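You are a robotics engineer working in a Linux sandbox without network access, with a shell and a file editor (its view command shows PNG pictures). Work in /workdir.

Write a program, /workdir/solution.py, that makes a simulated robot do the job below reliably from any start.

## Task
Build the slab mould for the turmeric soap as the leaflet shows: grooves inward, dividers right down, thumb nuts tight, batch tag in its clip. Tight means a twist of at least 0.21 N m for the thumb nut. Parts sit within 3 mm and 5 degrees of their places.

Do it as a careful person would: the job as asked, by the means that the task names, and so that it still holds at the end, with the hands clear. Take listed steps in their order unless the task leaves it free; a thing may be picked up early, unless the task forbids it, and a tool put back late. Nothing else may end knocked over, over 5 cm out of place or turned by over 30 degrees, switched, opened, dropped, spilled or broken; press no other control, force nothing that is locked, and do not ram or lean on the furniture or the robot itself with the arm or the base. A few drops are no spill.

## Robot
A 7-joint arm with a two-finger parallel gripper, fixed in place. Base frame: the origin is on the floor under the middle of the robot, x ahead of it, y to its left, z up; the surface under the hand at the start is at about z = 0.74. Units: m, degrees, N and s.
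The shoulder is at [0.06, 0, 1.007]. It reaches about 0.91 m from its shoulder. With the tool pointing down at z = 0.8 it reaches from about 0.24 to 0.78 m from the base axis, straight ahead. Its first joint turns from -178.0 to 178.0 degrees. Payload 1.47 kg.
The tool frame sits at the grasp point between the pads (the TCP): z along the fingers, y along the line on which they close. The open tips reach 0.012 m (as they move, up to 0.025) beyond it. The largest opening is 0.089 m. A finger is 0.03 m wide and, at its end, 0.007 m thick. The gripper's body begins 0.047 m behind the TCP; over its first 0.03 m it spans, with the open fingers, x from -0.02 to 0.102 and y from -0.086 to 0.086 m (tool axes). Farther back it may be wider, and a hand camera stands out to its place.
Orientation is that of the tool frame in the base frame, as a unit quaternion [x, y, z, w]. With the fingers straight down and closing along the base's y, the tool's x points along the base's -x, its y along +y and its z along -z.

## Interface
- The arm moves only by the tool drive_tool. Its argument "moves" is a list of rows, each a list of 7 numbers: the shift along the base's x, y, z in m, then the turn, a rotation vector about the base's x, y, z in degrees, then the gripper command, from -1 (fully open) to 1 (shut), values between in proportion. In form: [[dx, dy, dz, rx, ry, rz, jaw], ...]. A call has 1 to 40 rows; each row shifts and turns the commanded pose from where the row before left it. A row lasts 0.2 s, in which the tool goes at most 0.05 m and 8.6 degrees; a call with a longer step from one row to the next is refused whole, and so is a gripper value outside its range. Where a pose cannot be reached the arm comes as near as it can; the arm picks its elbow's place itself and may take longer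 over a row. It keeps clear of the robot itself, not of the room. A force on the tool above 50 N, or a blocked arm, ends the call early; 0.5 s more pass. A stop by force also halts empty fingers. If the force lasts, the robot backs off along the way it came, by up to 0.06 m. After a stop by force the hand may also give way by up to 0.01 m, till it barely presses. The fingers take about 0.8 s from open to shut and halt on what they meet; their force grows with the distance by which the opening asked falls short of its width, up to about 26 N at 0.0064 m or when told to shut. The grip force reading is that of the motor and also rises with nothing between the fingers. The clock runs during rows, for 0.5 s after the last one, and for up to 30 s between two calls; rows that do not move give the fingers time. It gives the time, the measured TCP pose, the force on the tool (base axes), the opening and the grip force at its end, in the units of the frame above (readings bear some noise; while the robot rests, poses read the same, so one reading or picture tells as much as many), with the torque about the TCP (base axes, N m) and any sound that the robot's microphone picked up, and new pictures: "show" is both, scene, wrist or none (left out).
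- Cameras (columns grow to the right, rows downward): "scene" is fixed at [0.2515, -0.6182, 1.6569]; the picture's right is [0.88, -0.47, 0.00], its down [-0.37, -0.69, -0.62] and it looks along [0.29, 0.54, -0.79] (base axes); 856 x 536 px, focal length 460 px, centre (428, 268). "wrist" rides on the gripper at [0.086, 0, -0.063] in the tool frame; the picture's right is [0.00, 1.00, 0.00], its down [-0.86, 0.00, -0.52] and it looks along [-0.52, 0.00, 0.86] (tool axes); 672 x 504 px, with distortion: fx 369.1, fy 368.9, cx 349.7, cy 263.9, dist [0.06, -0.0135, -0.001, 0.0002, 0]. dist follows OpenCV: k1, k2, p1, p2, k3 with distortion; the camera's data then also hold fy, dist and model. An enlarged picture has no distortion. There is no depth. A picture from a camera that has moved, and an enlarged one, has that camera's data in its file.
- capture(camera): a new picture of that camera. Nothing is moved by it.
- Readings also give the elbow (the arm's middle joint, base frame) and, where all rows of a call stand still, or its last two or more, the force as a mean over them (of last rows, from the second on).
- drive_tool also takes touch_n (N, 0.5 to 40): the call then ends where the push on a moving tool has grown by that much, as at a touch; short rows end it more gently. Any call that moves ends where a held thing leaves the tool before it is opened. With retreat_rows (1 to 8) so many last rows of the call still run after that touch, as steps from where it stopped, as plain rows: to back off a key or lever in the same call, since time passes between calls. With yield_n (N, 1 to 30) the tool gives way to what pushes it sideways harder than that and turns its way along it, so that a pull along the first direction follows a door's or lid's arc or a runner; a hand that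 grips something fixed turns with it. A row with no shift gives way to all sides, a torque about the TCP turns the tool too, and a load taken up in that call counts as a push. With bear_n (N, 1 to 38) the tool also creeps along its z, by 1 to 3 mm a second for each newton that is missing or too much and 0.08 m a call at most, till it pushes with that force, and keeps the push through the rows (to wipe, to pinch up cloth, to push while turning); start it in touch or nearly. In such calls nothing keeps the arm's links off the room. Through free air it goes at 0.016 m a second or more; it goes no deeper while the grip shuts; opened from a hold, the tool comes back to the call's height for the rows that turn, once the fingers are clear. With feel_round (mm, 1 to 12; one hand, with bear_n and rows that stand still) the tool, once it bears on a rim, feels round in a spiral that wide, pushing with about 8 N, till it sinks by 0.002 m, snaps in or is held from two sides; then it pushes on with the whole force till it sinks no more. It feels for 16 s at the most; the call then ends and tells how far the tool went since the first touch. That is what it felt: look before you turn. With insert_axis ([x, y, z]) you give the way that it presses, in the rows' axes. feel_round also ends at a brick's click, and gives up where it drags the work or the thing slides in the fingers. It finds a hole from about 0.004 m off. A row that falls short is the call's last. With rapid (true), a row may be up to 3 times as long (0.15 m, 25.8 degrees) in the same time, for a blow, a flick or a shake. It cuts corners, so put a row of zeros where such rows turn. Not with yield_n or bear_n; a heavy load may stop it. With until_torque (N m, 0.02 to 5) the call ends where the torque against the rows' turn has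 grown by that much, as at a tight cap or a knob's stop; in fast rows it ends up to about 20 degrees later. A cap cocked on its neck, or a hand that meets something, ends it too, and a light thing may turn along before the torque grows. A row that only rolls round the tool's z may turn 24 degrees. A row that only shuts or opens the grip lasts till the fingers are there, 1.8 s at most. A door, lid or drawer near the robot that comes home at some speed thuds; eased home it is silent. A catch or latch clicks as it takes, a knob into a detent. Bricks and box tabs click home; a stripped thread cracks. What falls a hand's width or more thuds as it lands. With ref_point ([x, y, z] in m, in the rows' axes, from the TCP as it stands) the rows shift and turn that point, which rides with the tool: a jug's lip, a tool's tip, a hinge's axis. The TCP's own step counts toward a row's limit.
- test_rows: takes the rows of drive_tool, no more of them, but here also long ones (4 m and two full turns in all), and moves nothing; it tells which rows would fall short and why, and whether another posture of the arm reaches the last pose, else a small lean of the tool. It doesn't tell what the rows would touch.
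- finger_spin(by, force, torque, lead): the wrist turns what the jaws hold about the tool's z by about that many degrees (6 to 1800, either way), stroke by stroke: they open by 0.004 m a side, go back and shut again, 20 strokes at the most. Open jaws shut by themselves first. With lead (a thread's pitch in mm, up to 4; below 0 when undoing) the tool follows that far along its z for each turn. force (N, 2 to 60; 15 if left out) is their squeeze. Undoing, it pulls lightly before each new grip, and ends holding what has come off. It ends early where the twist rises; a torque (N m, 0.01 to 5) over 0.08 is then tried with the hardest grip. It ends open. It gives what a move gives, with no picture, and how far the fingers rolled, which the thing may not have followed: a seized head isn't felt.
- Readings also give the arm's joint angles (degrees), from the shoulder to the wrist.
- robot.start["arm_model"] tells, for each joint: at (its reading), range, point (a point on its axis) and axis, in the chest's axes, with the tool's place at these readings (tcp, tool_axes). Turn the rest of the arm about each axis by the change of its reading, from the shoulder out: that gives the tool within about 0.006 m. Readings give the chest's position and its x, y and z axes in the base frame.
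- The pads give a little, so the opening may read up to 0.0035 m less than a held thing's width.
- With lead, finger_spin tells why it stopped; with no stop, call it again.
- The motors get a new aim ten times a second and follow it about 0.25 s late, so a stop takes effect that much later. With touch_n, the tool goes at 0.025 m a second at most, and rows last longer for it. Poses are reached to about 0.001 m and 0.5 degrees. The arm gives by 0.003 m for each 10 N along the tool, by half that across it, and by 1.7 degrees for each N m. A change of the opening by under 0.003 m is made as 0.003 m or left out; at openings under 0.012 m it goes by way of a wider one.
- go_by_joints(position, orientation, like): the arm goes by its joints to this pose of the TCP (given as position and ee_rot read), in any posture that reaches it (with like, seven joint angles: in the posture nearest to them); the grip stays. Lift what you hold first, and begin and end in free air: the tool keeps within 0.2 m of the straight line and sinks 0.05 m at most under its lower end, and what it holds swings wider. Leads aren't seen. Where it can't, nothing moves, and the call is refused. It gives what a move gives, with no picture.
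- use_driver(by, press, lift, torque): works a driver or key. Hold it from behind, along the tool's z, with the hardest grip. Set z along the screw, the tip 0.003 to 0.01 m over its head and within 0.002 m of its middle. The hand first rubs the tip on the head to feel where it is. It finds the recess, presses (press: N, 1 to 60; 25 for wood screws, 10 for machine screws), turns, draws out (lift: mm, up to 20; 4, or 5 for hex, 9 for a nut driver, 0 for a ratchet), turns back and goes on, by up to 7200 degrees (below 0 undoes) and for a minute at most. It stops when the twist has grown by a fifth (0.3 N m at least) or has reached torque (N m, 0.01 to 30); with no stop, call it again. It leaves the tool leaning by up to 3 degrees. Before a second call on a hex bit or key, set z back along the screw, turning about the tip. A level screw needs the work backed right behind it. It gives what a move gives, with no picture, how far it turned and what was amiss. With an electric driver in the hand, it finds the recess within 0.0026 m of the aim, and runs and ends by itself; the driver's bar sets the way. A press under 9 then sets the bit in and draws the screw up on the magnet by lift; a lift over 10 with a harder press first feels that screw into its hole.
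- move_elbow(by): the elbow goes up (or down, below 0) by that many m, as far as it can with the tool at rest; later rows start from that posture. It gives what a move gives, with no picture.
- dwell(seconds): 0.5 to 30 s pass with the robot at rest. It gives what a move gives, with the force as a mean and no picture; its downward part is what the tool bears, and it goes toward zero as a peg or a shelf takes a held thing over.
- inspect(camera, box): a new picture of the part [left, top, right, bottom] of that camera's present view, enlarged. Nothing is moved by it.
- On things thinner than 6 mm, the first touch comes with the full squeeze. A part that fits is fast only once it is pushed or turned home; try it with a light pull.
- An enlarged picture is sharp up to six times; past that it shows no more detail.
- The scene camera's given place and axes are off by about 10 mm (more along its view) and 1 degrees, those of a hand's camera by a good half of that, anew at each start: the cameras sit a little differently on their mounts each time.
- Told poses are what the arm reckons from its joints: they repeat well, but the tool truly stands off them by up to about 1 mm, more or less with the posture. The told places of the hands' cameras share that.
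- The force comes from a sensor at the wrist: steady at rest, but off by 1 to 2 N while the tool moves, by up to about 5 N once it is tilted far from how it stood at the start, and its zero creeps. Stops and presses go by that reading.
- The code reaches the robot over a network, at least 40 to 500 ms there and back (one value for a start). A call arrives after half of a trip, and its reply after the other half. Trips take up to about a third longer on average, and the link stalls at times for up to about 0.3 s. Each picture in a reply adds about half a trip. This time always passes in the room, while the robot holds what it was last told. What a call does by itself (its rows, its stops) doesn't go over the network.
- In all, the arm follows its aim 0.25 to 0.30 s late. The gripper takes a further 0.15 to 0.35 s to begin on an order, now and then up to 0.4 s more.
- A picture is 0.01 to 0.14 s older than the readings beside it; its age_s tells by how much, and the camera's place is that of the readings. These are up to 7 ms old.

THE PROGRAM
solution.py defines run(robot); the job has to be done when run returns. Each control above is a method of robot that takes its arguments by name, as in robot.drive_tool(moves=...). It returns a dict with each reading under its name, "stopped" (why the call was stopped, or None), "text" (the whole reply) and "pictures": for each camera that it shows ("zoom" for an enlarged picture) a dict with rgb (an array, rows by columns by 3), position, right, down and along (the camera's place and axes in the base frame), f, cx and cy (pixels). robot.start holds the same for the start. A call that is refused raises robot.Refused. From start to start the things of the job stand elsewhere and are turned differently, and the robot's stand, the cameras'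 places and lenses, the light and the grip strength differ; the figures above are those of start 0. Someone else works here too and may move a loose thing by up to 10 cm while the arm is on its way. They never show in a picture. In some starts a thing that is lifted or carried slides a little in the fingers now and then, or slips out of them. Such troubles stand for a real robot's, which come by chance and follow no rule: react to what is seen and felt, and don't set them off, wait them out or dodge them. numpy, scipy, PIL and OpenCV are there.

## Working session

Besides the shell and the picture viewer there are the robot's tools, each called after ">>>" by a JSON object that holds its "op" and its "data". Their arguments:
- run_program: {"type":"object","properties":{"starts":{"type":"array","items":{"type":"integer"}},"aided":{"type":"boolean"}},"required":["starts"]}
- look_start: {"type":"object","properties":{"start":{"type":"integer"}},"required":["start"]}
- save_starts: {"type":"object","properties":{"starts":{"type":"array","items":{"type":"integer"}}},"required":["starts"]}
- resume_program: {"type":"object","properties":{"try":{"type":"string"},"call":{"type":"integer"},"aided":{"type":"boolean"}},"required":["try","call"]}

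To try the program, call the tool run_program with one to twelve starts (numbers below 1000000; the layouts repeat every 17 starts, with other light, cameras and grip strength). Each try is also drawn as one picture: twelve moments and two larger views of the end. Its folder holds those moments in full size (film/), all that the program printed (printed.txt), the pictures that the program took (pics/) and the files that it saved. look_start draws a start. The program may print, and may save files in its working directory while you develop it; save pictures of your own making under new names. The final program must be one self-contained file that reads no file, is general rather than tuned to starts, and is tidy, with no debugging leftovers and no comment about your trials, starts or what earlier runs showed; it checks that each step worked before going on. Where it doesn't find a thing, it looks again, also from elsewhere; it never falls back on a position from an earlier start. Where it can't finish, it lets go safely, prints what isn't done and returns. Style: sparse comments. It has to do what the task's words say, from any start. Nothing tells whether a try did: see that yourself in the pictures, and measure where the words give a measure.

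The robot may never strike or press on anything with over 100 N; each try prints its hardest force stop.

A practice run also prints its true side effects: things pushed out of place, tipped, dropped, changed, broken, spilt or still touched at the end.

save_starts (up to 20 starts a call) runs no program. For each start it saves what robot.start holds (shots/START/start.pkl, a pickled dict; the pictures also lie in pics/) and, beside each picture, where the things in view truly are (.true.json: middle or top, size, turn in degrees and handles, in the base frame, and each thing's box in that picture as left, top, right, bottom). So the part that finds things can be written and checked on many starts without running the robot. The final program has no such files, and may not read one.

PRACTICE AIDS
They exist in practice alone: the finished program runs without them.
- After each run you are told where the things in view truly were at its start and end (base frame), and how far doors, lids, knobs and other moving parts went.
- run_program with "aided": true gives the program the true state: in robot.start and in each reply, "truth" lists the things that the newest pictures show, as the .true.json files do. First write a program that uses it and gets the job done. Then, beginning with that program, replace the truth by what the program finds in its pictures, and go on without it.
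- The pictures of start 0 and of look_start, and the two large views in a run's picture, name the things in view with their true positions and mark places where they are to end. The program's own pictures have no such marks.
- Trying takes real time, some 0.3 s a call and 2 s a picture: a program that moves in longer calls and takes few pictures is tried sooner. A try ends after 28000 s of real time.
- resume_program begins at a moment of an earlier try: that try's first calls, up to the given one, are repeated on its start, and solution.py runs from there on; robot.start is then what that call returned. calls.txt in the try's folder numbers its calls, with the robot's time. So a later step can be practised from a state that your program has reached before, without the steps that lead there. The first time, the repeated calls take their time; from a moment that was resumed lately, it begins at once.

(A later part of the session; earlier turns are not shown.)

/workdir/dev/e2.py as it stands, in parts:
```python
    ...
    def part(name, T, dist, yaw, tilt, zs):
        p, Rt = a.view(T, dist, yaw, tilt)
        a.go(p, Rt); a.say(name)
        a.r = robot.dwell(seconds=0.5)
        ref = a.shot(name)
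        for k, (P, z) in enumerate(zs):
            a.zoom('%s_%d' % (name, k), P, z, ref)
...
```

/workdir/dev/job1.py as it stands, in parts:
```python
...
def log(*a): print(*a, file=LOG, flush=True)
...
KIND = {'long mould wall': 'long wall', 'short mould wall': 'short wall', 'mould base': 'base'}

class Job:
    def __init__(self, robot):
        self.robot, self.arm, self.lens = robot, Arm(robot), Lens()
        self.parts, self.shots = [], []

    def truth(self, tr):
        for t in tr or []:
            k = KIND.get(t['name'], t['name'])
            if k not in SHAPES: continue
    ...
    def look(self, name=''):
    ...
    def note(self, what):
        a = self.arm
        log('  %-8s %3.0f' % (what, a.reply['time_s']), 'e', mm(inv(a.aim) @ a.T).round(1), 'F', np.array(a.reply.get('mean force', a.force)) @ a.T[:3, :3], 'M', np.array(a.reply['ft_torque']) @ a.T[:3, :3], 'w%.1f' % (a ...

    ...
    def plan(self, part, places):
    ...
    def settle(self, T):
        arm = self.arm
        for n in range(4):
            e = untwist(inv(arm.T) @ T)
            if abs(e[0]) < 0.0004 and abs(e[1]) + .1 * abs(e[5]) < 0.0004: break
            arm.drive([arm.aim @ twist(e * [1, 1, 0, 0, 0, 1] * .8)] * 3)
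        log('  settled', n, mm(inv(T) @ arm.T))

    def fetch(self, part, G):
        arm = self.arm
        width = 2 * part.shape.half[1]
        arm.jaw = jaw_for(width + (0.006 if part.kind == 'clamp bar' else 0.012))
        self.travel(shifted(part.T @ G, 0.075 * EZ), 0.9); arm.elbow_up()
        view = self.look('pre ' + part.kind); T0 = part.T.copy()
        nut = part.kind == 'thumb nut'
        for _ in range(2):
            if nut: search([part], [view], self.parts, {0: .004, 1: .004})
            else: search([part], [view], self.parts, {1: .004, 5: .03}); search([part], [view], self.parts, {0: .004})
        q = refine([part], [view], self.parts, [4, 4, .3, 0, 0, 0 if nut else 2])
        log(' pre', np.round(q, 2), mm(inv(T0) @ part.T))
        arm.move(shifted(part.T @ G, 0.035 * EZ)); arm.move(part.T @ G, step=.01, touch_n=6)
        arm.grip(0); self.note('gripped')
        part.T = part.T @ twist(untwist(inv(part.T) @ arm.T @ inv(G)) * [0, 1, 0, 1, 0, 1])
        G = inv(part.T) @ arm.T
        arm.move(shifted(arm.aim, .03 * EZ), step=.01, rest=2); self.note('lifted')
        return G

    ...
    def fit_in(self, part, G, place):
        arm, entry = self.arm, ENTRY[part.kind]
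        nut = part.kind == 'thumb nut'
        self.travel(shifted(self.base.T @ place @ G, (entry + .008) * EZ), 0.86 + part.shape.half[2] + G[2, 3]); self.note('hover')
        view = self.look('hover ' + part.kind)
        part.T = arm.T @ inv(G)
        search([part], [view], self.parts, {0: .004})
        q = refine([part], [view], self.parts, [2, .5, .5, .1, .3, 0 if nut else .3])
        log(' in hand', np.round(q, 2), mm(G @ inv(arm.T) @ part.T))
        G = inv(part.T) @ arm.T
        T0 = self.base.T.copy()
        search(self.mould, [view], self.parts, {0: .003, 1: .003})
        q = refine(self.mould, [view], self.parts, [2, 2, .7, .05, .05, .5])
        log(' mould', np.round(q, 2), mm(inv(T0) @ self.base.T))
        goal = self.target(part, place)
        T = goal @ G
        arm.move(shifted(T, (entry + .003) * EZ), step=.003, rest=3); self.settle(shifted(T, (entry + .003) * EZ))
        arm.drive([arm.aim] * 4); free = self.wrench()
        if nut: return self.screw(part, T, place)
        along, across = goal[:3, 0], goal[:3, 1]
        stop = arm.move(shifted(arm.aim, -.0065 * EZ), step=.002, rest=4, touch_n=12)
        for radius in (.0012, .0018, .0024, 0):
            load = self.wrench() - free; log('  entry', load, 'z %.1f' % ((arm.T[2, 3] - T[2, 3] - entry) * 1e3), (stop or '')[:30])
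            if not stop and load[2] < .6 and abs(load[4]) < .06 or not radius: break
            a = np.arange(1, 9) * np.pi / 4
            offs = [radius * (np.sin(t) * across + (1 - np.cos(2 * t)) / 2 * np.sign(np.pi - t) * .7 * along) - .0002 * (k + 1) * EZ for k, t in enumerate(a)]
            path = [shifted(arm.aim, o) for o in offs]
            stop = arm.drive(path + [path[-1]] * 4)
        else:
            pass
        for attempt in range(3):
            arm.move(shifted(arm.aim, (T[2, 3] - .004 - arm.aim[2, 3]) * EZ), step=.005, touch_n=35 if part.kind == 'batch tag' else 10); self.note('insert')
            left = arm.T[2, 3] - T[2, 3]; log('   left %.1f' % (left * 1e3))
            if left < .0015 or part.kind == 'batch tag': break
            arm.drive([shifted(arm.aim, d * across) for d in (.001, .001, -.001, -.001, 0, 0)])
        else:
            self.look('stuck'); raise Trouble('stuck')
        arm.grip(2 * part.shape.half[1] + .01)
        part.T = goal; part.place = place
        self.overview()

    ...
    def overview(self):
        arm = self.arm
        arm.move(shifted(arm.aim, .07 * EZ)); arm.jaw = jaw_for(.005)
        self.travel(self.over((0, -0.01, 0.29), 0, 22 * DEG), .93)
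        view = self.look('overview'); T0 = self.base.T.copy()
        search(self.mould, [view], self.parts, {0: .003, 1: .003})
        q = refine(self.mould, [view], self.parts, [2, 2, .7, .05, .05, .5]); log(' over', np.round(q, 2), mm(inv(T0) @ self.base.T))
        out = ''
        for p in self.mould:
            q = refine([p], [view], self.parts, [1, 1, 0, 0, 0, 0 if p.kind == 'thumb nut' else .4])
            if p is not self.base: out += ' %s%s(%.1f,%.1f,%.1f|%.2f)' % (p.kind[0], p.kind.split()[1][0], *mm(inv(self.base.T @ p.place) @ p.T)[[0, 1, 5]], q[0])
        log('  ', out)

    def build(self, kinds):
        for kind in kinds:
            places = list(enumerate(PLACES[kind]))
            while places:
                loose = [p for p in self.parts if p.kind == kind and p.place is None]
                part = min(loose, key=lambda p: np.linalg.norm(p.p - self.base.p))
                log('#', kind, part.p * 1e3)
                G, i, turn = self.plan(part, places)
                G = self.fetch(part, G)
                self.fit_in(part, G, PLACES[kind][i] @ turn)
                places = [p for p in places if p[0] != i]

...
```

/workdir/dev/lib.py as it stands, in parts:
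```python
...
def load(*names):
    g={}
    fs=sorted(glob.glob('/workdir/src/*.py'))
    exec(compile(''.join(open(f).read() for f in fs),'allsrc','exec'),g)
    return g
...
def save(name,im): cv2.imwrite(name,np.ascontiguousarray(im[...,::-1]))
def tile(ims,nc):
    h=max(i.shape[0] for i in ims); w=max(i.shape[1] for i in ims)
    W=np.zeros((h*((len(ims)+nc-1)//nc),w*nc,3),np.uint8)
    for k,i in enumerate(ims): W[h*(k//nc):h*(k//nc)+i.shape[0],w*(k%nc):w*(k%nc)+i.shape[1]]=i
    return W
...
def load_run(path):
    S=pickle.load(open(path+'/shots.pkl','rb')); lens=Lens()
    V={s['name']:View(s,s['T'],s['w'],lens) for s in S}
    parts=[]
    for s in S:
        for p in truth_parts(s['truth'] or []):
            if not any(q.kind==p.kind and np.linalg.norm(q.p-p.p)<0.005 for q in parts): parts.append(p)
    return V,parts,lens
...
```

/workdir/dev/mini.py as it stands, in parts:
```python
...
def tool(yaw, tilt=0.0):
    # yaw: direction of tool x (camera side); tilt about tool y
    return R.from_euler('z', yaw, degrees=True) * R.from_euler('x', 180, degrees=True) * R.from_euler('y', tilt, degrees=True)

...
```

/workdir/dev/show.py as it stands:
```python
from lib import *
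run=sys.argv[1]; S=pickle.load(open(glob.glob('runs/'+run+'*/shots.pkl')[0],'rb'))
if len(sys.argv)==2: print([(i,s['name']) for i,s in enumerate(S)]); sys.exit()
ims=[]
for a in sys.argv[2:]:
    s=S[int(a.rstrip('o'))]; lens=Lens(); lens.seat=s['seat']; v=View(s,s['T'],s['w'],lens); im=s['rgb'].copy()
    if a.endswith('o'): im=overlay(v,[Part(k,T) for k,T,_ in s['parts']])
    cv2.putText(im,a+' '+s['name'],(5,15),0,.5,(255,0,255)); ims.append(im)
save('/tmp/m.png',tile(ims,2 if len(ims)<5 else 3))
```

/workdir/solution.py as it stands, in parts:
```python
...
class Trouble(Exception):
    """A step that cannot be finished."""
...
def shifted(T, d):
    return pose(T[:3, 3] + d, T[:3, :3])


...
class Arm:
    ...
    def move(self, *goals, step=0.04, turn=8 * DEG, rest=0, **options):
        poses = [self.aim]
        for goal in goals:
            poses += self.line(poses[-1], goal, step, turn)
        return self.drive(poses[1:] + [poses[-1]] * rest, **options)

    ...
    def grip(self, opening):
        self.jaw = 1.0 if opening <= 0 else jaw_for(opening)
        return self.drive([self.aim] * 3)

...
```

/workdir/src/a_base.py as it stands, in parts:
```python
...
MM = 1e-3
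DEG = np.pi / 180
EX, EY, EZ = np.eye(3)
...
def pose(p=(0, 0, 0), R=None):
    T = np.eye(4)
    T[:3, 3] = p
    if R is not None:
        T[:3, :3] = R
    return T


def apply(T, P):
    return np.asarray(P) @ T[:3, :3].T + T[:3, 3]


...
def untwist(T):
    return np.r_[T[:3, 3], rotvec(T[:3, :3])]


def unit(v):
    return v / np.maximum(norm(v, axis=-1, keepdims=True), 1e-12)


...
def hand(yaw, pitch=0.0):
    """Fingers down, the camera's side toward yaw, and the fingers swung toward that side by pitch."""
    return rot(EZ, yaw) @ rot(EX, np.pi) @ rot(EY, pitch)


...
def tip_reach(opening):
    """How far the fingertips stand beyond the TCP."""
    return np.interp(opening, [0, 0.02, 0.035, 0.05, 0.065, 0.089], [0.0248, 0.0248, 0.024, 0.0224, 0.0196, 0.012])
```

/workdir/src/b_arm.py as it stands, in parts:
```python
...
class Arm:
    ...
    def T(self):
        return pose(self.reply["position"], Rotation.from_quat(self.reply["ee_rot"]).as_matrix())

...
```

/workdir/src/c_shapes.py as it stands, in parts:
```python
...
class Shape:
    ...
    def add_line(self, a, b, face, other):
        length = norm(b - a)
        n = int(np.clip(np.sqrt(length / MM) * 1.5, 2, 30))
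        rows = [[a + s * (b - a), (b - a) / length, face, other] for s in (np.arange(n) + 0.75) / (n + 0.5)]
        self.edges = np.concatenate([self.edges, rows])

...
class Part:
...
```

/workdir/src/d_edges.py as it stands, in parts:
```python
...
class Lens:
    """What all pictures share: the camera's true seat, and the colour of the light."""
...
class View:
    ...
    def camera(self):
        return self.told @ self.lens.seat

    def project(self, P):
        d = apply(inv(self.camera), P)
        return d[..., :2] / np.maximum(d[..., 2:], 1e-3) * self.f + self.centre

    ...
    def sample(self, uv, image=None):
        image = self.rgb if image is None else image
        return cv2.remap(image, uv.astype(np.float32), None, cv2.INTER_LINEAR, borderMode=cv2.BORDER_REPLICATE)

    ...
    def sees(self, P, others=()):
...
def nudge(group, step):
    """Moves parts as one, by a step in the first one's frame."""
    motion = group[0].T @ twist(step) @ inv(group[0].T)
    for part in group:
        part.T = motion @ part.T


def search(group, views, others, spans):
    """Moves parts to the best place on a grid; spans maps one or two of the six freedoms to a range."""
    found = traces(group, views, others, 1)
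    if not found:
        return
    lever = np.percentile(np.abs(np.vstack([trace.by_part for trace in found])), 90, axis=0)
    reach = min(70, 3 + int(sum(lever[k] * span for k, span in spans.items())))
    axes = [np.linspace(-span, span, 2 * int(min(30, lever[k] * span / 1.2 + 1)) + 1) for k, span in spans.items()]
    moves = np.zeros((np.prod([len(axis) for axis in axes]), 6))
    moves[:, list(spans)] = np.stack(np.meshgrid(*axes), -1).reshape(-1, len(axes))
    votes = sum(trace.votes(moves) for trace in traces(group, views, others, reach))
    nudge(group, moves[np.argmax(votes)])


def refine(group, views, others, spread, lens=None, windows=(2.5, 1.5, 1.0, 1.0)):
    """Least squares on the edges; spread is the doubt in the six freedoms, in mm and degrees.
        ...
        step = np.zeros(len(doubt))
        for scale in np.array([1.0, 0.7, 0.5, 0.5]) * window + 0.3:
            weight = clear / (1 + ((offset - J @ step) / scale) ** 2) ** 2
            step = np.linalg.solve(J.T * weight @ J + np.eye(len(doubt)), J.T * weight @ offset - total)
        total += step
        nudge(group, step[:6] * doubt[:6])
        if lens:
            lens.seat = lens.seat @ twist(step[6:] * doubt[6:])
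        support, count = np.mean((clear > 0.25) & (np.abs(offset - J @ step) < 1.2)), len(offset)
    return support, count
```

>>> {"op": "run_program", "data": {"starts": [1,13], "aided": true}}

```text
start 1: the program ran to its end; ended at 352 s after 182 calls; force stops 0; side effects: slab cross1 is still touched; picture: runs/010_start1/film.png
truly, at the start (base frame, m): mould base middle [0.511, 0.102, 0.786], turned -90.0 degrees; short mould wall middle [0.544, -0.294, 0.773], turned -7.0 degrees; long divider middle [0.489, 0.463, 0.773], turned 6.0 degrees; clamp bar middle [0.497, 0.381, 0.754], turned -84.0 degrees; long mould wall middle [0.479, 0.557, 0.773], turned -174.0 degrees; long mould wall middle [0.484, 0.507, 0.773], turned -174.0 degrees; long divider middle [0.492, 0.425, 0.773], turned 6.0 degrees; clamp bar middle [0.502, 0.334, 0.754], turned -84.0 degrees; short mould wall middle [0.538, -0.34, 0.773], turned -7.0 degrees; cross divider middle [0.565, -0.128, 0.773], turned -7.0 degrees; cross divider middle [0.56, -0.169, 0.773], turned -7.0 degrees; cross divider middle [0.554, -0.21, 0.773], turned -7.0 degrees; batch tag middle [0.374, -0.319, 0.789], turned -7.0 degrees; cross divider middle [0.549, -0.251, 0.773], turned -7.0 degrees; thumb nut middle [0.431, -0.112, 0.756], turned -97.0 degrees; thumb nut middle [0.363, -0.118, 0.756], turned -59.0 degrees
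truly, at the end (base frame, m): mould base middle [0.511, 0.102, 0.786], turned -90.0 degrees; short mould wall middle [0.512, -0.011, 0.785], turned 0.0 degrees; long divider middle [0.538, 0.104, 0.785], turned 90.0 degrees; clamp bar middle [0.497, 0.382, 0.754], turned -84.0 degrees; long mould wall middle [0.6, 0.103, 0.785], turned 90.0 degrees; long mould wall middle [0.422, 0.104, 0.785], turned -90.0 degrees; long divider middle [0.484, 0.104, 0.785], turned 90.0 degrees; clamp bar middle [0.502, 0.334, 0.754], turned -84.0 degrees; short mould wall middle [0.511, 0.218, 0.785], turned 180.0 degrees; cross divider middle [0.511, 0.038, 0.785], turned 0.0 degrees; cross divider middle [0.511, 0.082, 0.817], turned 0.0 degrees; cross divider middle [0.554, -0.21, 0.773], turned -7.0 degrees; batch tag middle [0.374, -0.319, 0.789], turned -7.0 degrees; cross divider middle [0.549, -0.25, 0.773], turned -7.0 degrees; thumb nut middle [0.431, -0.112, 0.756], turned -97.0 degrees; thumb nut middle [0.363, -0.118, 0.756], turned -59.0 degrees

start 13: the program ran to its end; ended at 152 s after 76 calls; force stops 0; side effects: slab end0 is still touched; picture: runs/010_start13/film.png
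truly, at the start (base frame, m): mould base middle [0.492, 0.157, 0.786], turned -87.0 degrees; short mould wall middle [0.561, -0.238, 0.773], turned 3.0 degrees; long divider middle [0.494, 0.515, 0.773], turned 4.0 degrees; clamp bar middle [0.501, 0.434, 0.754], turned -86.0 degrees; long mould wall middle [0.487, 0.609, 0.773], turned -176.0 degrees; long mould wall middle [0.491, 0.559, 0.773], turned -176.0 degrees; long divider middle [0.497, 0.478, 0.773], turned 4.0 degrees; clamp bar middle [0.504, 0.386, 0.754], turned -86.0 degrees; short mould wall middle [0.563, -0.284, 0.773], turned 3.0 degrees; cross divider middle [0.552, -0.071, 0.773], turned 3.0 degrees; cross divider middle [0.554, -0.112, 0.773], turned 3.0 degrees; cross divider middle [0.556, -0.153, 0.773], turned 3.0 degrees; batch tag middle [0.398, -0.292, 0.789], turned 3.0 degrees; cross divider middle [0.558, -0.194, 0.773], turned 3.0 degrees; thumb nut middle [0.435, -0.074, 0.756], turned -75.0 degrees; thumb nut middle [0.397, -0.125, 0.756], turned 122.0 degrees
truly, at the end (base frame, m): mould base middle [0.493, 0.157, 0.786], turned -87.0 degrees; short mould wall middle [0.497, 0.044, 0.785], turned 3.0 degrees; long divider middle [0.494, 0.515, 0.773], turned 4.0 degrees; clamp bar middle [0.501, 0.433, 0.754], turned -86.0 degrees; long mould wall middle [0.581, 0.162, 0.785], turned 93.0 degrees; long mould wall middle [0.404, 0.153, 0.785], turned -87.0 degrees; long divider middle [0.497, 0.477, 0.773], turned 4.0 degrees; short mould wall middle [0.563, -0.284, 0.773], turned 3.0 degrees; cross divider middle [0.552, -0.071, 0.773], turned 3.0 degrees; cross divider middle [0.554, -0.112, 0.773], turned 3.0 degrees; cross divider middle [0.556, -0.153, 0.773],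 turned 3.0 degrees; batch tag middle [0.398, -0.292, 0.789], turned 3.0 degrees; cross divider middle [0.558, -0.194, 0.773], turned 3.0 degrees; thumb nut middle [0.435, -0.074, 0.756], turned -75.0 degrees; thumb nut middle [0.397, -0.125, 0.756], turned 122.0 degrees; thumb nut middle [0.423, -0.182, 0.756], turned -87.0 degrees
```

```bash
cd /workdir; grep -v "gripped\|lifted\|  hover\|resync\|File\|\^\^\|plan" runs/010_start1/log.txt | cut -c1-135 | sed -n 7,110p; echo; grep -v "gripped\|lifted\|  hover\|resync\|File\|\^\^\|plan" runs/010_start13/log.txt | cut -c1-135 | sed -n 27,45p
```

```text
# long wall [484. 507. 773.]
 pre [  1. 192.] [-0.45 -0.2  -0.22  0.    0.   -0.24]
 in hand [ 0.99 73.  ] [ 0.31  0.13  0.51  0.   -0.21  0.06]
 mould [ 0.98 41.  ] [ 0.01 -0.24 -0.02  0.   -0.   -0.02]
  settled 3 [ 0.53  0.3   0.15 -0.09 -0.13  0.36]
  entry [-0.23  0.03  0.13 -0.    0.   -0.01] z -3.7 
  insert    56 e [ 1.9  1.1  0.2 -0.1 -0.1 -0. ] F [-0.1 -0.3  0.1] M [-0.   -0.05 -0.  ] w18.1 stopped in row 15: the force on th
   left -0.8
 over [  0.95 496.  ] [-0.2   0.89 -0.58  0.02 -0.02 -0.26]
    lw(-0.5,0.0,-0.3|0.94)
# long wall [479. 557. 773.]
 pre [  1. 184.] [-0.14  0.01 -0.03  0.    0.   -0.19]
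 in hand [ 0.97 66.  ] [-0.09 -0.24 -0.11  0.   -0.03  0.11]
 mould [  0.97 252.  ] [ 0.22  0.15  0.26  0.   -0.01 -0.01]
  settled 3 [-0.82  0.08  0.46  0.07 -0.17  0.04]
  entry [-0.53 -0.15  0.46  0.01  0.01 -0.06] z -3.9 
  insert    98 e [ 0.8  0.3 -3.6 -0.1 -0.2  0.1] F [ 1.47  4.51 -6.54] M [-0.04  0.12 -0.08] w18.1 
   left -0.3
 over [  0.97 952.  ] [-0.27 -0.25 -0.31  0.02 -0.01  0.09]
    lw(0.3,-0.3,-0.0|0.98) lw(-0.5,0.3,-0.3|0.95)
# short wall [ 544. -294.  773.]
 pre [  1. 101.] [-0.03  0.23 -0.27  0.    0.   -0.12]
 in hand [ 0.95 56.  ] [-0.09  0.11  0.06 -0.   -0.09  0.09]
 mould [  0.97 281.  ] [-0.2  -0.35  0.04 -0.01  0.02  0.02]
 target [-0.35  0.52 -0.  ] [0.24 0.35 0.  ]
  settled 3 [ 0.85 -0.44  0.47 -0.12 -0.16 -0.48]
  entry [-0.15 -0.07  0.18  0.01  0.03  0.01] z -3.4 
  insert   139 e [ 0.6  0.3 -3.9 -0.1 -0.  -0.2] F [-1.6   0.21 -7.5 ] M [ 0.01 -0.22 -0.  ] w12.0 
   left -0.1
 over [   0.91 1056.  ] [ 0.    0.45 -0.34  0.01  0.02  0.  ]
    sw(1.1,0.4,0.4|0.97) lw(0.5,-0.4,-0.0|0.98) lw(-0.3,0.3,-0.3|0.94)
# short wall [ 538. -340.  773.]
 pre [  0.88 102.  ] [-0.15  0.48  0.18  0.    0.    0.07]
 in hand [ 0.84 57.  ] [-1.54 -0.09 -0.05  0.   -0.06  0.13]
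 mould [  0.97 279.  ] [-0.08 -0.09 -0.18  0.01  0.03 -0.  ]
 target [-0.44 -0.47 -0.  ] [-0.87 -0.24 -0.  ]
  settled 3 [ 0.85  0.37 -0.59  0.06 -0.34  0.35]
  entry [ 0.26  0.22  0.22 -0.06 -0.02  0.  ] z -2.8 
  insert   184 e [ 0.8  0.2 -0.1  0.1 -0.3  0.1] F [ 0.3 -0.1 -0.1] M [ 0.02 -0.    0.01] w12.0 stopped in row 11: the force on th
   left 0.7
 over [   0.95 1191.  ] [ 0.09 -0.19  0.49  0.03  0.02  0.04]
    sw(1.0,0.7,0.3|0.98) lw(0.5,-0.3,0.0|0.98) lw(-0.7,-0.1,-0.2|0.96) sw(0.4,-0.8,-0.2|0.99)
# long divider [492. 425. 773.]
 pre [  0.87 168.  ] [ 0.73  0.59 -0.02  0.    0.   -0.12]
 in hand [ 0.78 81.  ] [-0.14 -0.11  0.19  0.    0.04  0.02]
 mould [  0.98 665.  ] [ 0.2  -0.05  0.   -0.01 -0.02 -0.03]
 target [ 0.54 -1.   -0.  ] [0.86 0.37 0.  ]
  settled 3 [-0.59  0.19  0.33  0.07  0.04 -0.38]
  entry [-0.09 -0.07 -0.24  0.   -0.01  0.02] z -3.7 
  insert   223 e [ 0.2  0.3  0.2  0.1  0.  -0. ] F [ 0.11 -0.6  -0.8 ] M [-0.02  0.02  0.01] w4.1 stopped in row 11: the force on th
   left 0.4
 over [   0.96 1343.  ] [-0.6   0.16 -0.14  0.03  0.04  0.04]
    sw(1.2,0.8,0.2|0.93) lw(0.5,-0.4,0.0|0.98) lw(-0.7,0.0,-0.2|0.97) ld(0.6,-0.4,0.7|0.90) sw(0.5,-0.8,-0.3|0.99)
# long divider [489. 463. 773.]
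 pre [  0.87 170.  ] [-0.47  0.46 -0.07  0.    0.   -0.13]
 in hand [ 0.76 78.  ] [ 0.22 -0.13 -0.06 -0.    0.05  0.05]
 mould [  0.97 867.  ] [ 0.29 -0.19  0.07 -0.03 -0.05  0.  ]
 target [ 0.87 -1.16 -0.  ] [ 0.7  0.5 -0. ]
  settled 3 [0.08 0.64 0.22 0.07 0.02 0.19]
  entry [ 0.21 -0.13 -0.12 -0.    0.02 -0.01] z -4.6 
  insert   261 e [ 0.2  0.9 -4.  -0.1  0.   0. ] F [-0.49 -2.68 -8.61] M [ 0.1  -0.07 -0.01] w4.1 
   left -0.0
 over [   0.95 1571.  ] [ 0.03  0.3  -0.22  0.02  0.01 -0.03]
    sw(0.9,0.7,0.3|0.94) ld(0.6,-0.8,0.4|0.95) lw(0.5,-0.3,0.0|0.98) lw(-0.6,-0.1,-0.2|0.96) ld(0.6,-0.1,0.6|0.87) sw(0.1,-0.8,-0.1|0.9
# cross divider [ 565. -128.  773.]
 pre [ 1. 92.] [-0.05 -0.44  0.05  0.    0.   -0.19]
 in hand [ 0.98 42.  ] [ 0.11 -0.17  0.11 -0.   -0.03  0.05]
 mould [  0.94 933.  ] [ 0.01 -0.31  0.35 -0.01  0.02 -0.02]
 target [-0.32  0.62 -0.  ] [ 0.3   0.47 -0.  ]
  settled 3 [ 0.58  0.22  0.86 -0.19  0.06  0.08]
  entry [-0.2  -0.06  0.1   0.02  0.04  0.  ] z -4.4 
  insert   299 e [ 0.7 -0.6  0.2 -0.2  0.1 -0.1] F [ 0.3 -0.1  0.1] M [-0.03  0.03  0.02] w4.1 stopped in row 11: the force on th
   left -0.1
 over [   0.96 1610.  ] [-0.25  0.23 -0.16  0.05 -0.01  0.05]
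    sw(1.0,0.7,0.3|0.95) ld(0.6,-0.3,0.1|0.95) lw(0.6,-0.4,-0.0|0.99) lw(-0.5,-0.1,-0.2|0.97) ld(0.5,0.1,0.4|0.91) sw(0.0,-0.8,-0.1|0.9
# cross divider [ 560. -169.  773.]
 pre [ 0.96 92.  ] [-0.08 -0.09 -0.02  0.    0.   -0.17]
 in hand [ 0.85 41.  ] [-3.89 -0.34  0.07  0.   -0.03  0.02]
 mould [   0.94 1156.  ] [ 0.21 -0.53  0.1  -0.02  0.01  0.01]
 target [-0.15  0.44  0.  ] [ 0.39  0.59 -0.  ]
  settled 3 [ 0.    0.18  0.17 -0.18 -0.08  0.14]
  entry [-3.06  0.03  3.72 -0.05  0.14  0.  ] z -2.2 
  entry [-5.37 -0.35  4.95 -0.03  0.1   0.01] z -4.5 
  entry [-4.71 -0.18  4.1  -0.02  0.14  0.  ] z -5.7 
  entry [-7.5  -0.39  4.79 -0.05  0.11  0.04] z -8.4 
  insert   343 e [-1.6 -1.2  0.  -0.2 -0.1  0.1] F [-0.3 -0.   0.7] M [0.02 0.04 0.01] w4.1 stopped in row 5: the force on the
   left 28.4
  insert   346 e [-0.6 -0.9 -0.1 -0.2 -0.1  0.1] F [-1.8  -0.19 -1.3 ] M [-0.01 -0.02  0.01] w4.1 stopped in row 3: the force on the
   left 28.5
  insert   349 e [ 1.3 -0.6 -0.6 -0.2 -0.1  0.1] F [-0.5 -0.4 -1.1] M [-0.03  0.01  0.  ] w4.1 stopped in row 3: the force on the
   left 29.0
Traceback (most recent call last):
<run_path>.Trouble: stuck


   left -1.0
 over [  0.97 917.  ] [-0.15 -0.32 -0.32  0.02 -0.01 -0.07]
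    lw(-0.1,-0.4,0.0|0.96) lw(0.1,0.1,-0.1|0.96)
# short wall [ 561. -238.  773.]
 pre [  1. 101.] [-0.08  0.48 -0.07  0.    0.   -0.08]
 in hand [ 0.59 44.  ] [ 0.13 -0.26 -0.55  0.    0.09 -0.03]
 mould [  0.99 271.  ] [ 0.16 -0.34  0.   -0.   -0.02  0.06]
 target [-0.14 -0.12  0.  ] [ 0.48 -0.08  0.  ]
  settled 3 [-0.44  0.19 -0.48  0.01 -0.2   0.02]
  entry [-0.06  0.6  -0.13 -0.1   0.02  0.  ] z -3.1 
  insert   143 e [ 0.4 -0.1  0.2  0.  -0.1  0.1] F [-0.79 -0.15 -1.1 ] M [-0.04  0.13 -0.  ] w12.0 stopped in row 11: the force on th
   left 5.5
  insert   146 e [ 0.4  0.2 -0.1  0.  -0.1  0.1] F [-0.09 -0.11  0.  ] M [-0.02  0.07  0.01] w12.0 stopped in row 2: the force on the
   left 5.3
  insert   149 e [ 0.3  0.2 -0.   0.  -0.2  0.1] F [-0.38 -0.32 -0.2 ] M [-0.06  0.06 -0.01] w12.0 stopped in row 2: the force on the
   left 5.2
Traceback (most recent call last):
```

```bash
cd /workdir && sed -i "s#glob.glob('runs/'+run+'\*/shots.pkl')\[0\]#'runs/'+run+'/shots.pkl'#" dev/show.py && python - <<'EOF'
import sys; sys.path.insert(0,'dev')
from lib import *
ims=[]
for run,names in (('010_start1',('hover cross divider',)),('010_start13',('hover short wall','pre short wall'))):
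    S=pickle.load(open('runs/%s/shots.pkl'%run,'rb'))
    for i,s in enumerate(S):
        if s['name'] in names: print(run,i,s['name']); ims.append(s['rgb'])
save('/tmp/m.png',tile(ims,2))
EOF
grep -A6 "# short wall" runs/010_start13/log.txt | cut -c1-150; grep -A7 "# cross divider" runs/010_start1/log.txt | cut -c1-150 | tail -8
```

```text
010_start1 24 hover cross divider
010_start1 27 hover cross divider
010_start13 11 pre short wall
010_start13 12 hover short wall
# short wall [ 561. -238.  773.]
 plan place 0 pitch 0 cost 0.50
 pre [  1. 101.] [-0.08  0.48 -0.07  0.    0.   -0.08]
  gripped  123 e [-0.3  0.2  0.2  0.1 -0.1 -0.2] F [-0.25 -0.27 -0.28] M [-0.05  0.01 -0.01] w12.0 
  lifted   125 e [ 0.   0.1 -0.1  0.1 -0.1 -0.2] F [-0.18 -0.26  0.35] M [-0.06  0.01  0.  ] w12.0 
  hover    129 e [-0.3 -0.4  0.  -0.  -0.1 -0.1] F [-0.22 -0.18  0.4 ] M [-0.03  0.05 -0.  ] w12.0 
 in hand [ 0.59 44.  ] [ 0.13 -0.26 -0.55  0.    0.09 -0.03]
# cross divider [ 560. -169.  773.]
 plan place 2 pitch 0 cost 0.22
 pre [ 0.96 92.  ] [-0.08 -0.09 -0.02  0.    0.   -0.17]
  gripped  315 e [-0.3 -0.9  0.7 -0.1  0.  -0.2] F [-0.17 -0.15  0.28] M [-0.02  0.05  0.02] w4.1 
  lifted   317 e [-0.3 -1.3  0.5 -0.1  0.  -0.2] F [-0.24 -0.19  0.66] M [-0.02  0.03  0.01] w4.1 
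  hover    320 e [ 0.1 -1.4  0.8  0.3  0.1  0.1] F [-0.03 -0.23  0.81] M [-0.03  0.02  0.01] w4.1 
 in hand [ 0.85 41.  ] [-3.89 -0.34  0.07  0.   -0.03  0.02]
 mould [   0.94 1156.  ] [ 0.21 -0.53  0.1  -0.02  0.01  0.01]
```

View /tmp/m.png

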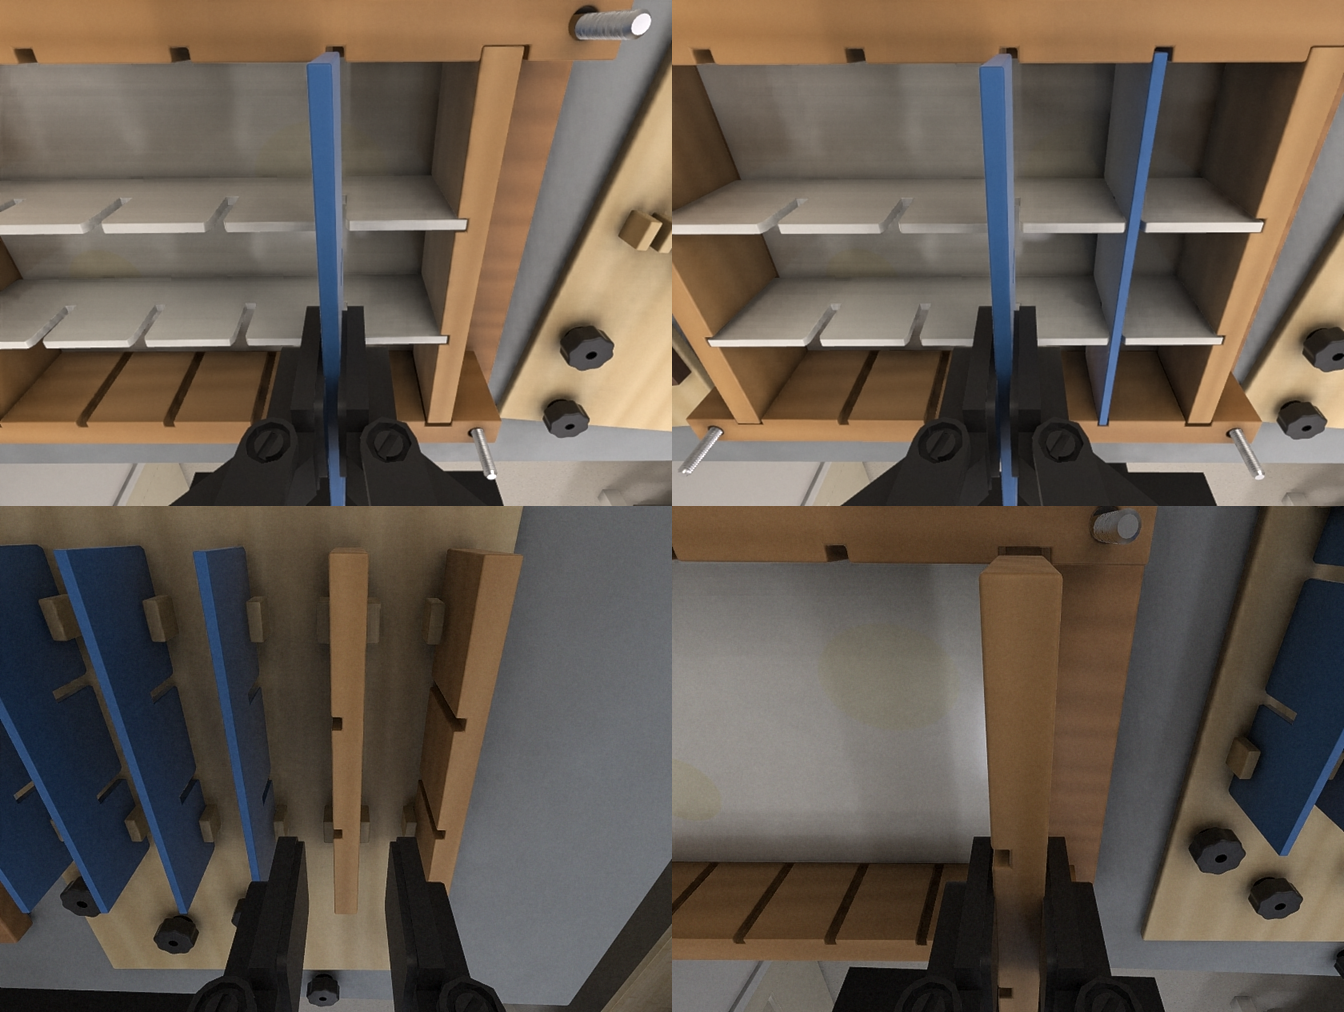

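```bash
cd /workdir && cat > dev/t7.py <<'EOF'
from lib import *
from collections import defaultdict
rng=np.random.default_rng(0)
ALL=defaultdict(list); CAL={}
def feat(c): l=np.log(c+4); return np.stack([l[...,0]-l[...,1],l[...,2]-l[...,1],l.mean(-1)],-1)
for st in (17,19,20,21,24,26,28,32,14):
    V,parts,lens=load_run('runs/00%d_start%d'%(6 if st==14 else 7,st))
    base=[p for p in parts if p.kind=='base'][0]
    vs=[V['c%d'%i] for i in range(5)]
    for _ in range(2): refine([base],vs,parts,[5,5,3,0,0,2],lens if st!=14 or 1 else None,(16,12,10,8,6,4,3))
    refine([base],vs,parts,[5,5,3,0,0,2],lens); CAL[st]=(lens.seat,base.T)
    def samp(P,nrm,v,own=None):
        ok=v.sees(P+nrm*.001,parts if own is None else [q for q in parts if q is not own])&(unit(v.camera[:3,3]-P)@nrm>.3)
        return v.sample(v.project(P[ok])[None])[0] if ok.sum()>3 else np.zeros((0,3))
    S=defaultdict(list); expo=[]
    for n,v in V.items():
        u=rng.uniform(-1,1,(200,3))
        c=samp(apply(base.T,u*[.1,.07,0]),EZ,v); S['sheet'].append(c)
        c=samp(apply(base.T,u*[.15,.012,0]+[0,.1,0]),EZ,v); S['base'].append(c)
        if len(c)>50: expo.append(np.median(c.mean(1)))
        S['table'].append(samp(apply(base.T,u*[.15,.01,0]+[0,.14,-.02]),EZ,v))
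        for p in parts:
            if p is base or p.tilt: continue
            h=p.shape.half
            if p.kind=='clamp bar': S['tray'].append(samp(apply(p.T,u*[.008,.01,0]+[-.125,0,-.006]),EZ,v))
            if h[1]>.003: S[p.kind+' top'].append(samp(apply(p.T,u*h*[.6,.4,0]+[0,-h[1]*.3,h[2]]),EZ,v,p))
            for s in (-1,1):
                if p.kind!='thumb nut': S[p.kind+' side'].append(samp(apply(p.T,u*h*[.8,0,.3]+[0,s*h[1],h[2]*.5]),s*p.T[:3,1],v,p))
    ref=np.median(feat(np.vstack(S['base'])),0); sh=np.vstack(S['sheet'])
    print(st,'base',ref,'sheet',np.median(sh,0),'sheet-base',np.median(feat(sh),0)-ref,'expo',np.round([min(expo),max(expo)]))
    for k,c in S.items():
        c=np.vstack(c)
        if len(c): ALL[k].append(np.percentile(feat(c)-ref,[10,50,90],axis=0))
pickle.dump(CAL,open('dev/cal.pkl','wb'))
for k,a in ALL.items():
    a=np.array(a); print('%-20s'%k,'med',a[:,1].mean(0),'sd',a[:,1].std(0),'lo',a[:,0].min(0),'hi',a[:,2].max(0))
EOF
python dev/t7.py
```

```text
17 base [ 0.26 -0.36  4.87] sheet [234.8  233.   223.22] sheet-base [-0.26  0.32  0.59] expo [120. 158.]
19 base [ 0.31 -0.37  4.84] sheet [238.45 228.96 218.47] sheet-base [-0.27  0.32  0.61] expo [121. 141.]
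20 base [ 0.25 -0.37  4.67] sheet [198.98 205.03 199.83] sheet-base [-0.27  0.35  0.66] expo [ 91. 130.]
21 base [ 0.29 -0.36  4.85] sheet [235.02 228.81 216.6 ] sheet-base [-0.27  0.32  0.59] expo [117. 148.]
24 base [ 0.3  -0.39  4.71] sheet [216.05 209.9  196.86] sheet-base [-0.27  0.33  0.65] expo [102. 126.]
26 base [ 0.31 -0.36  4.77] sheet [224.79 217.03 210.32] sheet-base [-0.27  0.33  0.63] expo [101. 140.]
28 base [ 0.36 -0.44  4.86] sheet [254.03 234.99 208.83] sheet-base [-0.28  0.34  0.6 ] expo [114. 154.]
32 base [ 0.3  -0.36  4.74] sheet [217.27 211.56 203.13] sheet-base [-0.28  0.33  0.63] expo [100. 136.]
14 base [ 0.24 -0.35  4.79] sheet [211.94 218.01 213.29] sheet-base [-0.26  0.33  0.6 ] expo [107. 137.]
sheet                med [-0.27  0.33  0.62] sd [0.01 0.01 0.02] lo [-0.33  0.26  0.47] hi [-0.25  0.36  0.74]
base                 med [ 0.  0. -0.] sd [0. 0. 0.] lo [-0.05 -0.07 -0.18] hi [0.03 0.12 0.15]
table                med [-0.3   0.38  0.03] sd [0.01 0.01 0.02] lo [-0.32  0.36 -0.17] hi [-0.27  0.41  0.16]
short wall top       med [-0.06  0.03  0.3 ] sd [0.   0.01 0.02] lo [-0.09 -0.    0.19] hi [-0.04  0.1   0.44]
short wall side      med [ 0.03 -0.09 -0.6 ] sd [0.03 0.04 0.03] lo [-0.06 -0.21 -0.88] hi [ 0.1   0.04 -0.41]
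long divider side    med [-0.25  0.32  0.1 ] sd [0.01 0.01 0.05] lo [-0.28  0.17 -0.45] hi [-0.13  0.35  0.43]
tray                 med [-0.17  0.13  0.19] sd [0.02 0.02 0.2 ] lo [-0.32  0.06 -0.48] hi [-0.1   0.4   0.44]
clamp bar top        med [-0.03  0.18 -0.54] sd [0.01 0.01 0.04] lo [-0.09  0.13 -0.74] hi [ 0.02  0.27 -0.37]
clamp bar side       med [ 0.01  0.11 -1.08] sd [0.02 0.03 0.14] lo [-0.11 -0.04 -1.6 ] hi [ 0.1   0.24 -0.47]
long wall top        med [-0.02 -0.03 -0.03] sd [0.01 0.02 0.07] lo [-0.05 -0.08 -0.24] hi [0.02 0.04 0.21]
long wall side       med [ 0.01 -0.08 -0.45] sd [0.01 0.01 0.09] lo [-0.03 -0.15 -0.94] hi [ 0.06 -0.02 -0.06]
cross divider side   med [-0.57  0.68 -0.56] sd [0.02 0.01 0.03] lo [-0.73  0.58 -0.9 ] hi [-0.41  0.79 -0.36]
batch tag side       med [-0.01 -0.83 -0.31] sd [0.   0.1  0.03] lo [-0.05 -1.12 -0.65] hi [ 0.03 -0.49 -0.08]
thumb nut top        med [-0.27  0.38 -0.57] sd [0.01 0.02 0.07] lo [-0.31  0.22 -1.61] hi [-0.19  0.44 -0.29]
```

```bash
cd /workdir && python - <<'EOF'
s=open('src/c_shapes.py').read()
s=s.replace("np.sqrt(length / MM) * 1.5, 2, 30)","np.sqrt(length / MM) * 1.5, 4, 30)")
open('src/c_shapes.py','w').write(s)
s=open('src/d_edges.py').read()
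s=s.replace('''    nudge(group, moves[np.argmax(votes)])''','''    far = sum((moves[:, k] / span) ** 2 for k, span in spans.items())
    nudge(group, moves[np.argmax(votes - far)])''')
open('src/d_edges.py','w').write(s)
EOF
cat >> dev/lib.py <<'EOF'
def mm(T): return untwist(T)*[1e3,1e3,1e3,57.3,57.3,57.3]
def shot_view(s):
    lens=Lens(); lens.seat=s['seat']; return View(s,s['T'],s['w'],lens)
def shot_parts(s):
    out=[]
    for k,T,pl in s['parts']:
        p=Part(k,T.copy()); p.place=pl; out.append(p)
    return out
EOF
cat > dev/t8.py <<'EOF'
from lib import *
for run in sys.argv[1:]:
    S=pickle.load(open('runs/%s/shots.pkl'%run,'rb'))
    for i,s in enumerate(S):
        if not s['name'].startswith('hover'): continue
        kind=s['name'][6:]; v=shot_view(s); parts=shot_parts(s)
        pre=S[i-1]; 
        p=min([q for q in parts if q.kind==kind and q.place is None],key=lambda q:norm(q.p[:2]-pre['T'][:2,3]))
        R=pre['T'][:3,:3]; G=pose([0,0,0],p.T[:3,:3].T@R)
        pitch=round(np.degrees(np.arcsin(G[2,0]))/10)*10*DEG; flip=0 if G[0,0]>0 else np.pi; R=hand(flip,pitch); half=p.shape.half
        depth={"clamp bar": .009, "thumb nut": .011, "batch tag": .02}.get(kind,.028)
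        tip = np.array([0, 0, half[2] - depth]) + R[:, 2] * [1, 0, 0] * depth / 2
        G = pose(tip - R[:, 2] * tip_reach(2 * half[1]), R); T0=v.tool@inv(G)
        p.T=T0.copy(); q0=refine([p],[v],[],[1,.5,.5,.1,.2,.3]); a=mm(inv(T0)@p.T)
        p.T=T0.copy()
        for _ in range(2):
            search([p],[v],[],{1:.0015,5:.01}); search([p],[v],[],{2:.012,4:.1}); search([p],[v],[],{0:.006,2:.004})
        q1=refine([p],[v],[],[3,.5,3,.1,2,.3]); b=mm(inv(T0)@p.T)
        print(run[4:],i,'%-13s'%kind,'%.2f'%q0[0],a.round(1),'| %.2f'%q1[0],b.round(1),q1[1])
EOF
time python dev/t8.py 010_start1 010_start13
```

```text
start1 6 long wall     1.00 [ 0.5  0.1  0.4 -0.   0.   0.1] | 1.00 [ 0.5  0.2  0.5 -0.   0.1  0.1] 83
start1 9 long wall     0.94 [-0.  -0.2  0.3  0.  -0.   0.1] | 0.91 [ 0.1 -0.2  0.6 -0.  -0.3  0.1] 77
start1 12 short wall    0.95 [-0.   0.1 -0.2 -0.  -0.   0.1] | 0.92 [-0.3  0.1 -0.4  0.  -0.1  0.1] 64
start1 15 short wall    0.86 [ 0.6 -0.1  0.6  0.  -0.   0.1] | 0.95 [ 1.  -0.1  0.4  0.   0.1  0.1] 63
start1 18 long divider  0.74 [ 0.  -0.1  0.5  0.   0.   0.1] | 0.78 [ 0.8 -0.2  1.3 -0.  -0.5  0.1] 91
start1 21 long divider  0.70 [-0.2 -0.1  0.3 -0.   0.   0. ] | 0.84 [-0.4 -0.3  1.6 -0.   0.9  0.2] 87
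start1 24 cross divider 0.93 [ 0.6 -0.   0.1  0.  -0.   0. ] | 0.96 [-0.2 -0.5  4.4 -0.   2.4  0.3] 47
start1 27 cross divider 0.98 [-0.2 -0.2  0.1  0.  -0.  -0.1] | 0.91 [ 0.5 -0.1 -1.6  0.  -2.8 -0.3] 43
start13 6 long wall     0.88 [-0.8 -0.  -0.4 -0.  -0.   0.1] | 1.00 [-0.4 -0.1 -0.7  0.  -0.6 -0. ] 67
start13 9 long wall     0.88 [-0.2  0.1 -0.3 -0.  -0.1 -0. ] | 0.90 [ 0.   0.1  1.   0.  -1.5 -0. ] 67
start13 12 short wall    0.63 [ 0.4 -0.2 -0.3  0.   0.  -0. ] | 0.70 [ 3.1  0.3 -3.8  0.  -1.4  0.3] 60
real	0m0.632s
user	0m1.114s
sys	0m0.040s
```

```bash
cd /workdir && python - <<'EOF'
s=open('src/d_edges.py').read()
s=s.replace("support, count = np.mean((clear > 0.25) & (np.abs(offset - J @ step) < 1.2)), len(offset)","support = np.mean(np.minimum(1, clear / 0.3) * np.exp(-0.5 * (offset - J @ step) ** 2))\n        count = len(offset)")
open('src/d_edges.py','w').write(s)
s=open('dev/job1.py').read()
s=s.replace('''        view = self.look('pre ' + part.kind); T0 = part.T.copy()
''','''        view = self.look('pre ' + part.kind); T0 = part.T.copy()
        same = [p for p in self.truth(self.tr) if p.kind == part.kind]
        if not any(norm(p.p - part.p) < .004 for p in same):
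            log('MOVED?', [(t['centre'], t['yaw'], t['tilt']) for t in self.tr if KIND.get(t['name'], t['name']) == part.kind])
            new = [p for p in same if not any(q.kind == p.kind and norm(q.p - p.p) < .006 for q in self.parts)]
            if new:
                part.T = new[0].T; raise Moved()
''')
s=s.replace("class Job:","class Moved(Exception): pass\nclass Job:")
s=s.replace('''                G, i, turn = self.plan(part, places)
                G = self.fetch(part, G)
''','''                G, i, turn = self.plan(part, places)
                try: G = self.fetch(part, G)
                except Moved: continue
''')
s=s.replace("(entry + .008) * EZ), 0.86 + part.shape.half[2] + G[2, 3]); self.note('hover')","(entry + .016) * EZ), 0.865 + part.shape.half[2] + G[2, 3]); self.note('hover')")
s=s.replace('''        search([part], [view], self.parts, {0: .004})
        q = refine([part], [view], self.parts, [2, .5, .5, .1, .3, 0 if nut else .3])
        log(' in hand', np.round(q, 2), mm(G @ inv(arm.T) @ part.T))
''','''        if arm.opening < 2 * part.shape.half[1] - .003 - .004 * nut:
            log('DROP', [(t['centre'], t['yaw'], t['tilt']) for t in self.tr if KIND.get(t['name'], t['name']) == part.kind]); raise Trouble('drop')
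        search([part], [view], self.parts, {0: .004})
        q = refine([part], [view], self.parts, [2, .5, .5, .1, .3, 0 if nut else .3])
        kept, part.T = part.T, arm.T @ inv(G)
        for _ in range(2):
            search([part], [view], self.parts, {2: .012, 4: .1}); search([part], [view], self.parts, {0: .008, 2: .005}); search([part], [view], self.parts, {1: .0015, 5: .01})
        q1 = refine([part], [view], self.parts, [3, .5, 3, .1, 2, 0 if nut else .3])
        log(' in hand %.2f' % q[0], mm(G @ inv(arm.T) @ kept).round(1), '%.2f' % q1[0], mm(G @ inv(arm.T) @ part.T).round(1), 'SLIP' if q1[0] > q[0] + .12 else '')
        if q1[0] < q[0] + .12: part.T = kept
''')
s=s.replace("arm.move(shifted(T, (entry + .003) * EZ), step=.003, rest=3); self.settle(shifted(T, (entry + .003) * EZ))","arm.move(shifted(T, (entry + .008) * EZ), step=.003, rest=3); self.settle(shifted(T, (entry + .008) * EZ))")
s=s.replace("shifted(arm.aim, -.0065 * EZ), step=.002","shifted(arm.aim, -.012 * EZ), step=.002")
s=s.replace("for n in range(4):\n            e = untwist","for n in range(2):\n            e = untwist")
s=s.replace("if not stop and load[2] < .6 and abs(load[4]) < .06 or not radius: break","if not stop and load[2] < .8 and abs(load[4]) < .08 or not radius or part.kind == 'batch tag': break")
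s=s.replace('''        else:
            self.look('stuck'); raise Trouble('stuck')
        arm.grip(''','''        else:
            self.look('stuck'); log('STUCK')
            if left > .012: raise Trouble('stuck')
        arm.move(shifted(arm.aim, (arm.T[2, 3] - arm.aim[2, 3]) * EZ))
        arm.grip(''')
s=s.replace("(T[2, 3] - .004 - arm.aim[2, 3])","(T[2, 3] - .007 - arm.aim[2, 3])")
s=s.replace("log('  ', out)","log('  ', out[-100:])")
open('dev/job1.py','w').write(s)
EOF
cat src/*.py dev/job1.py > solution.py && python -c "import solution" && rm -f log.txt
```

```text
(no output)
```

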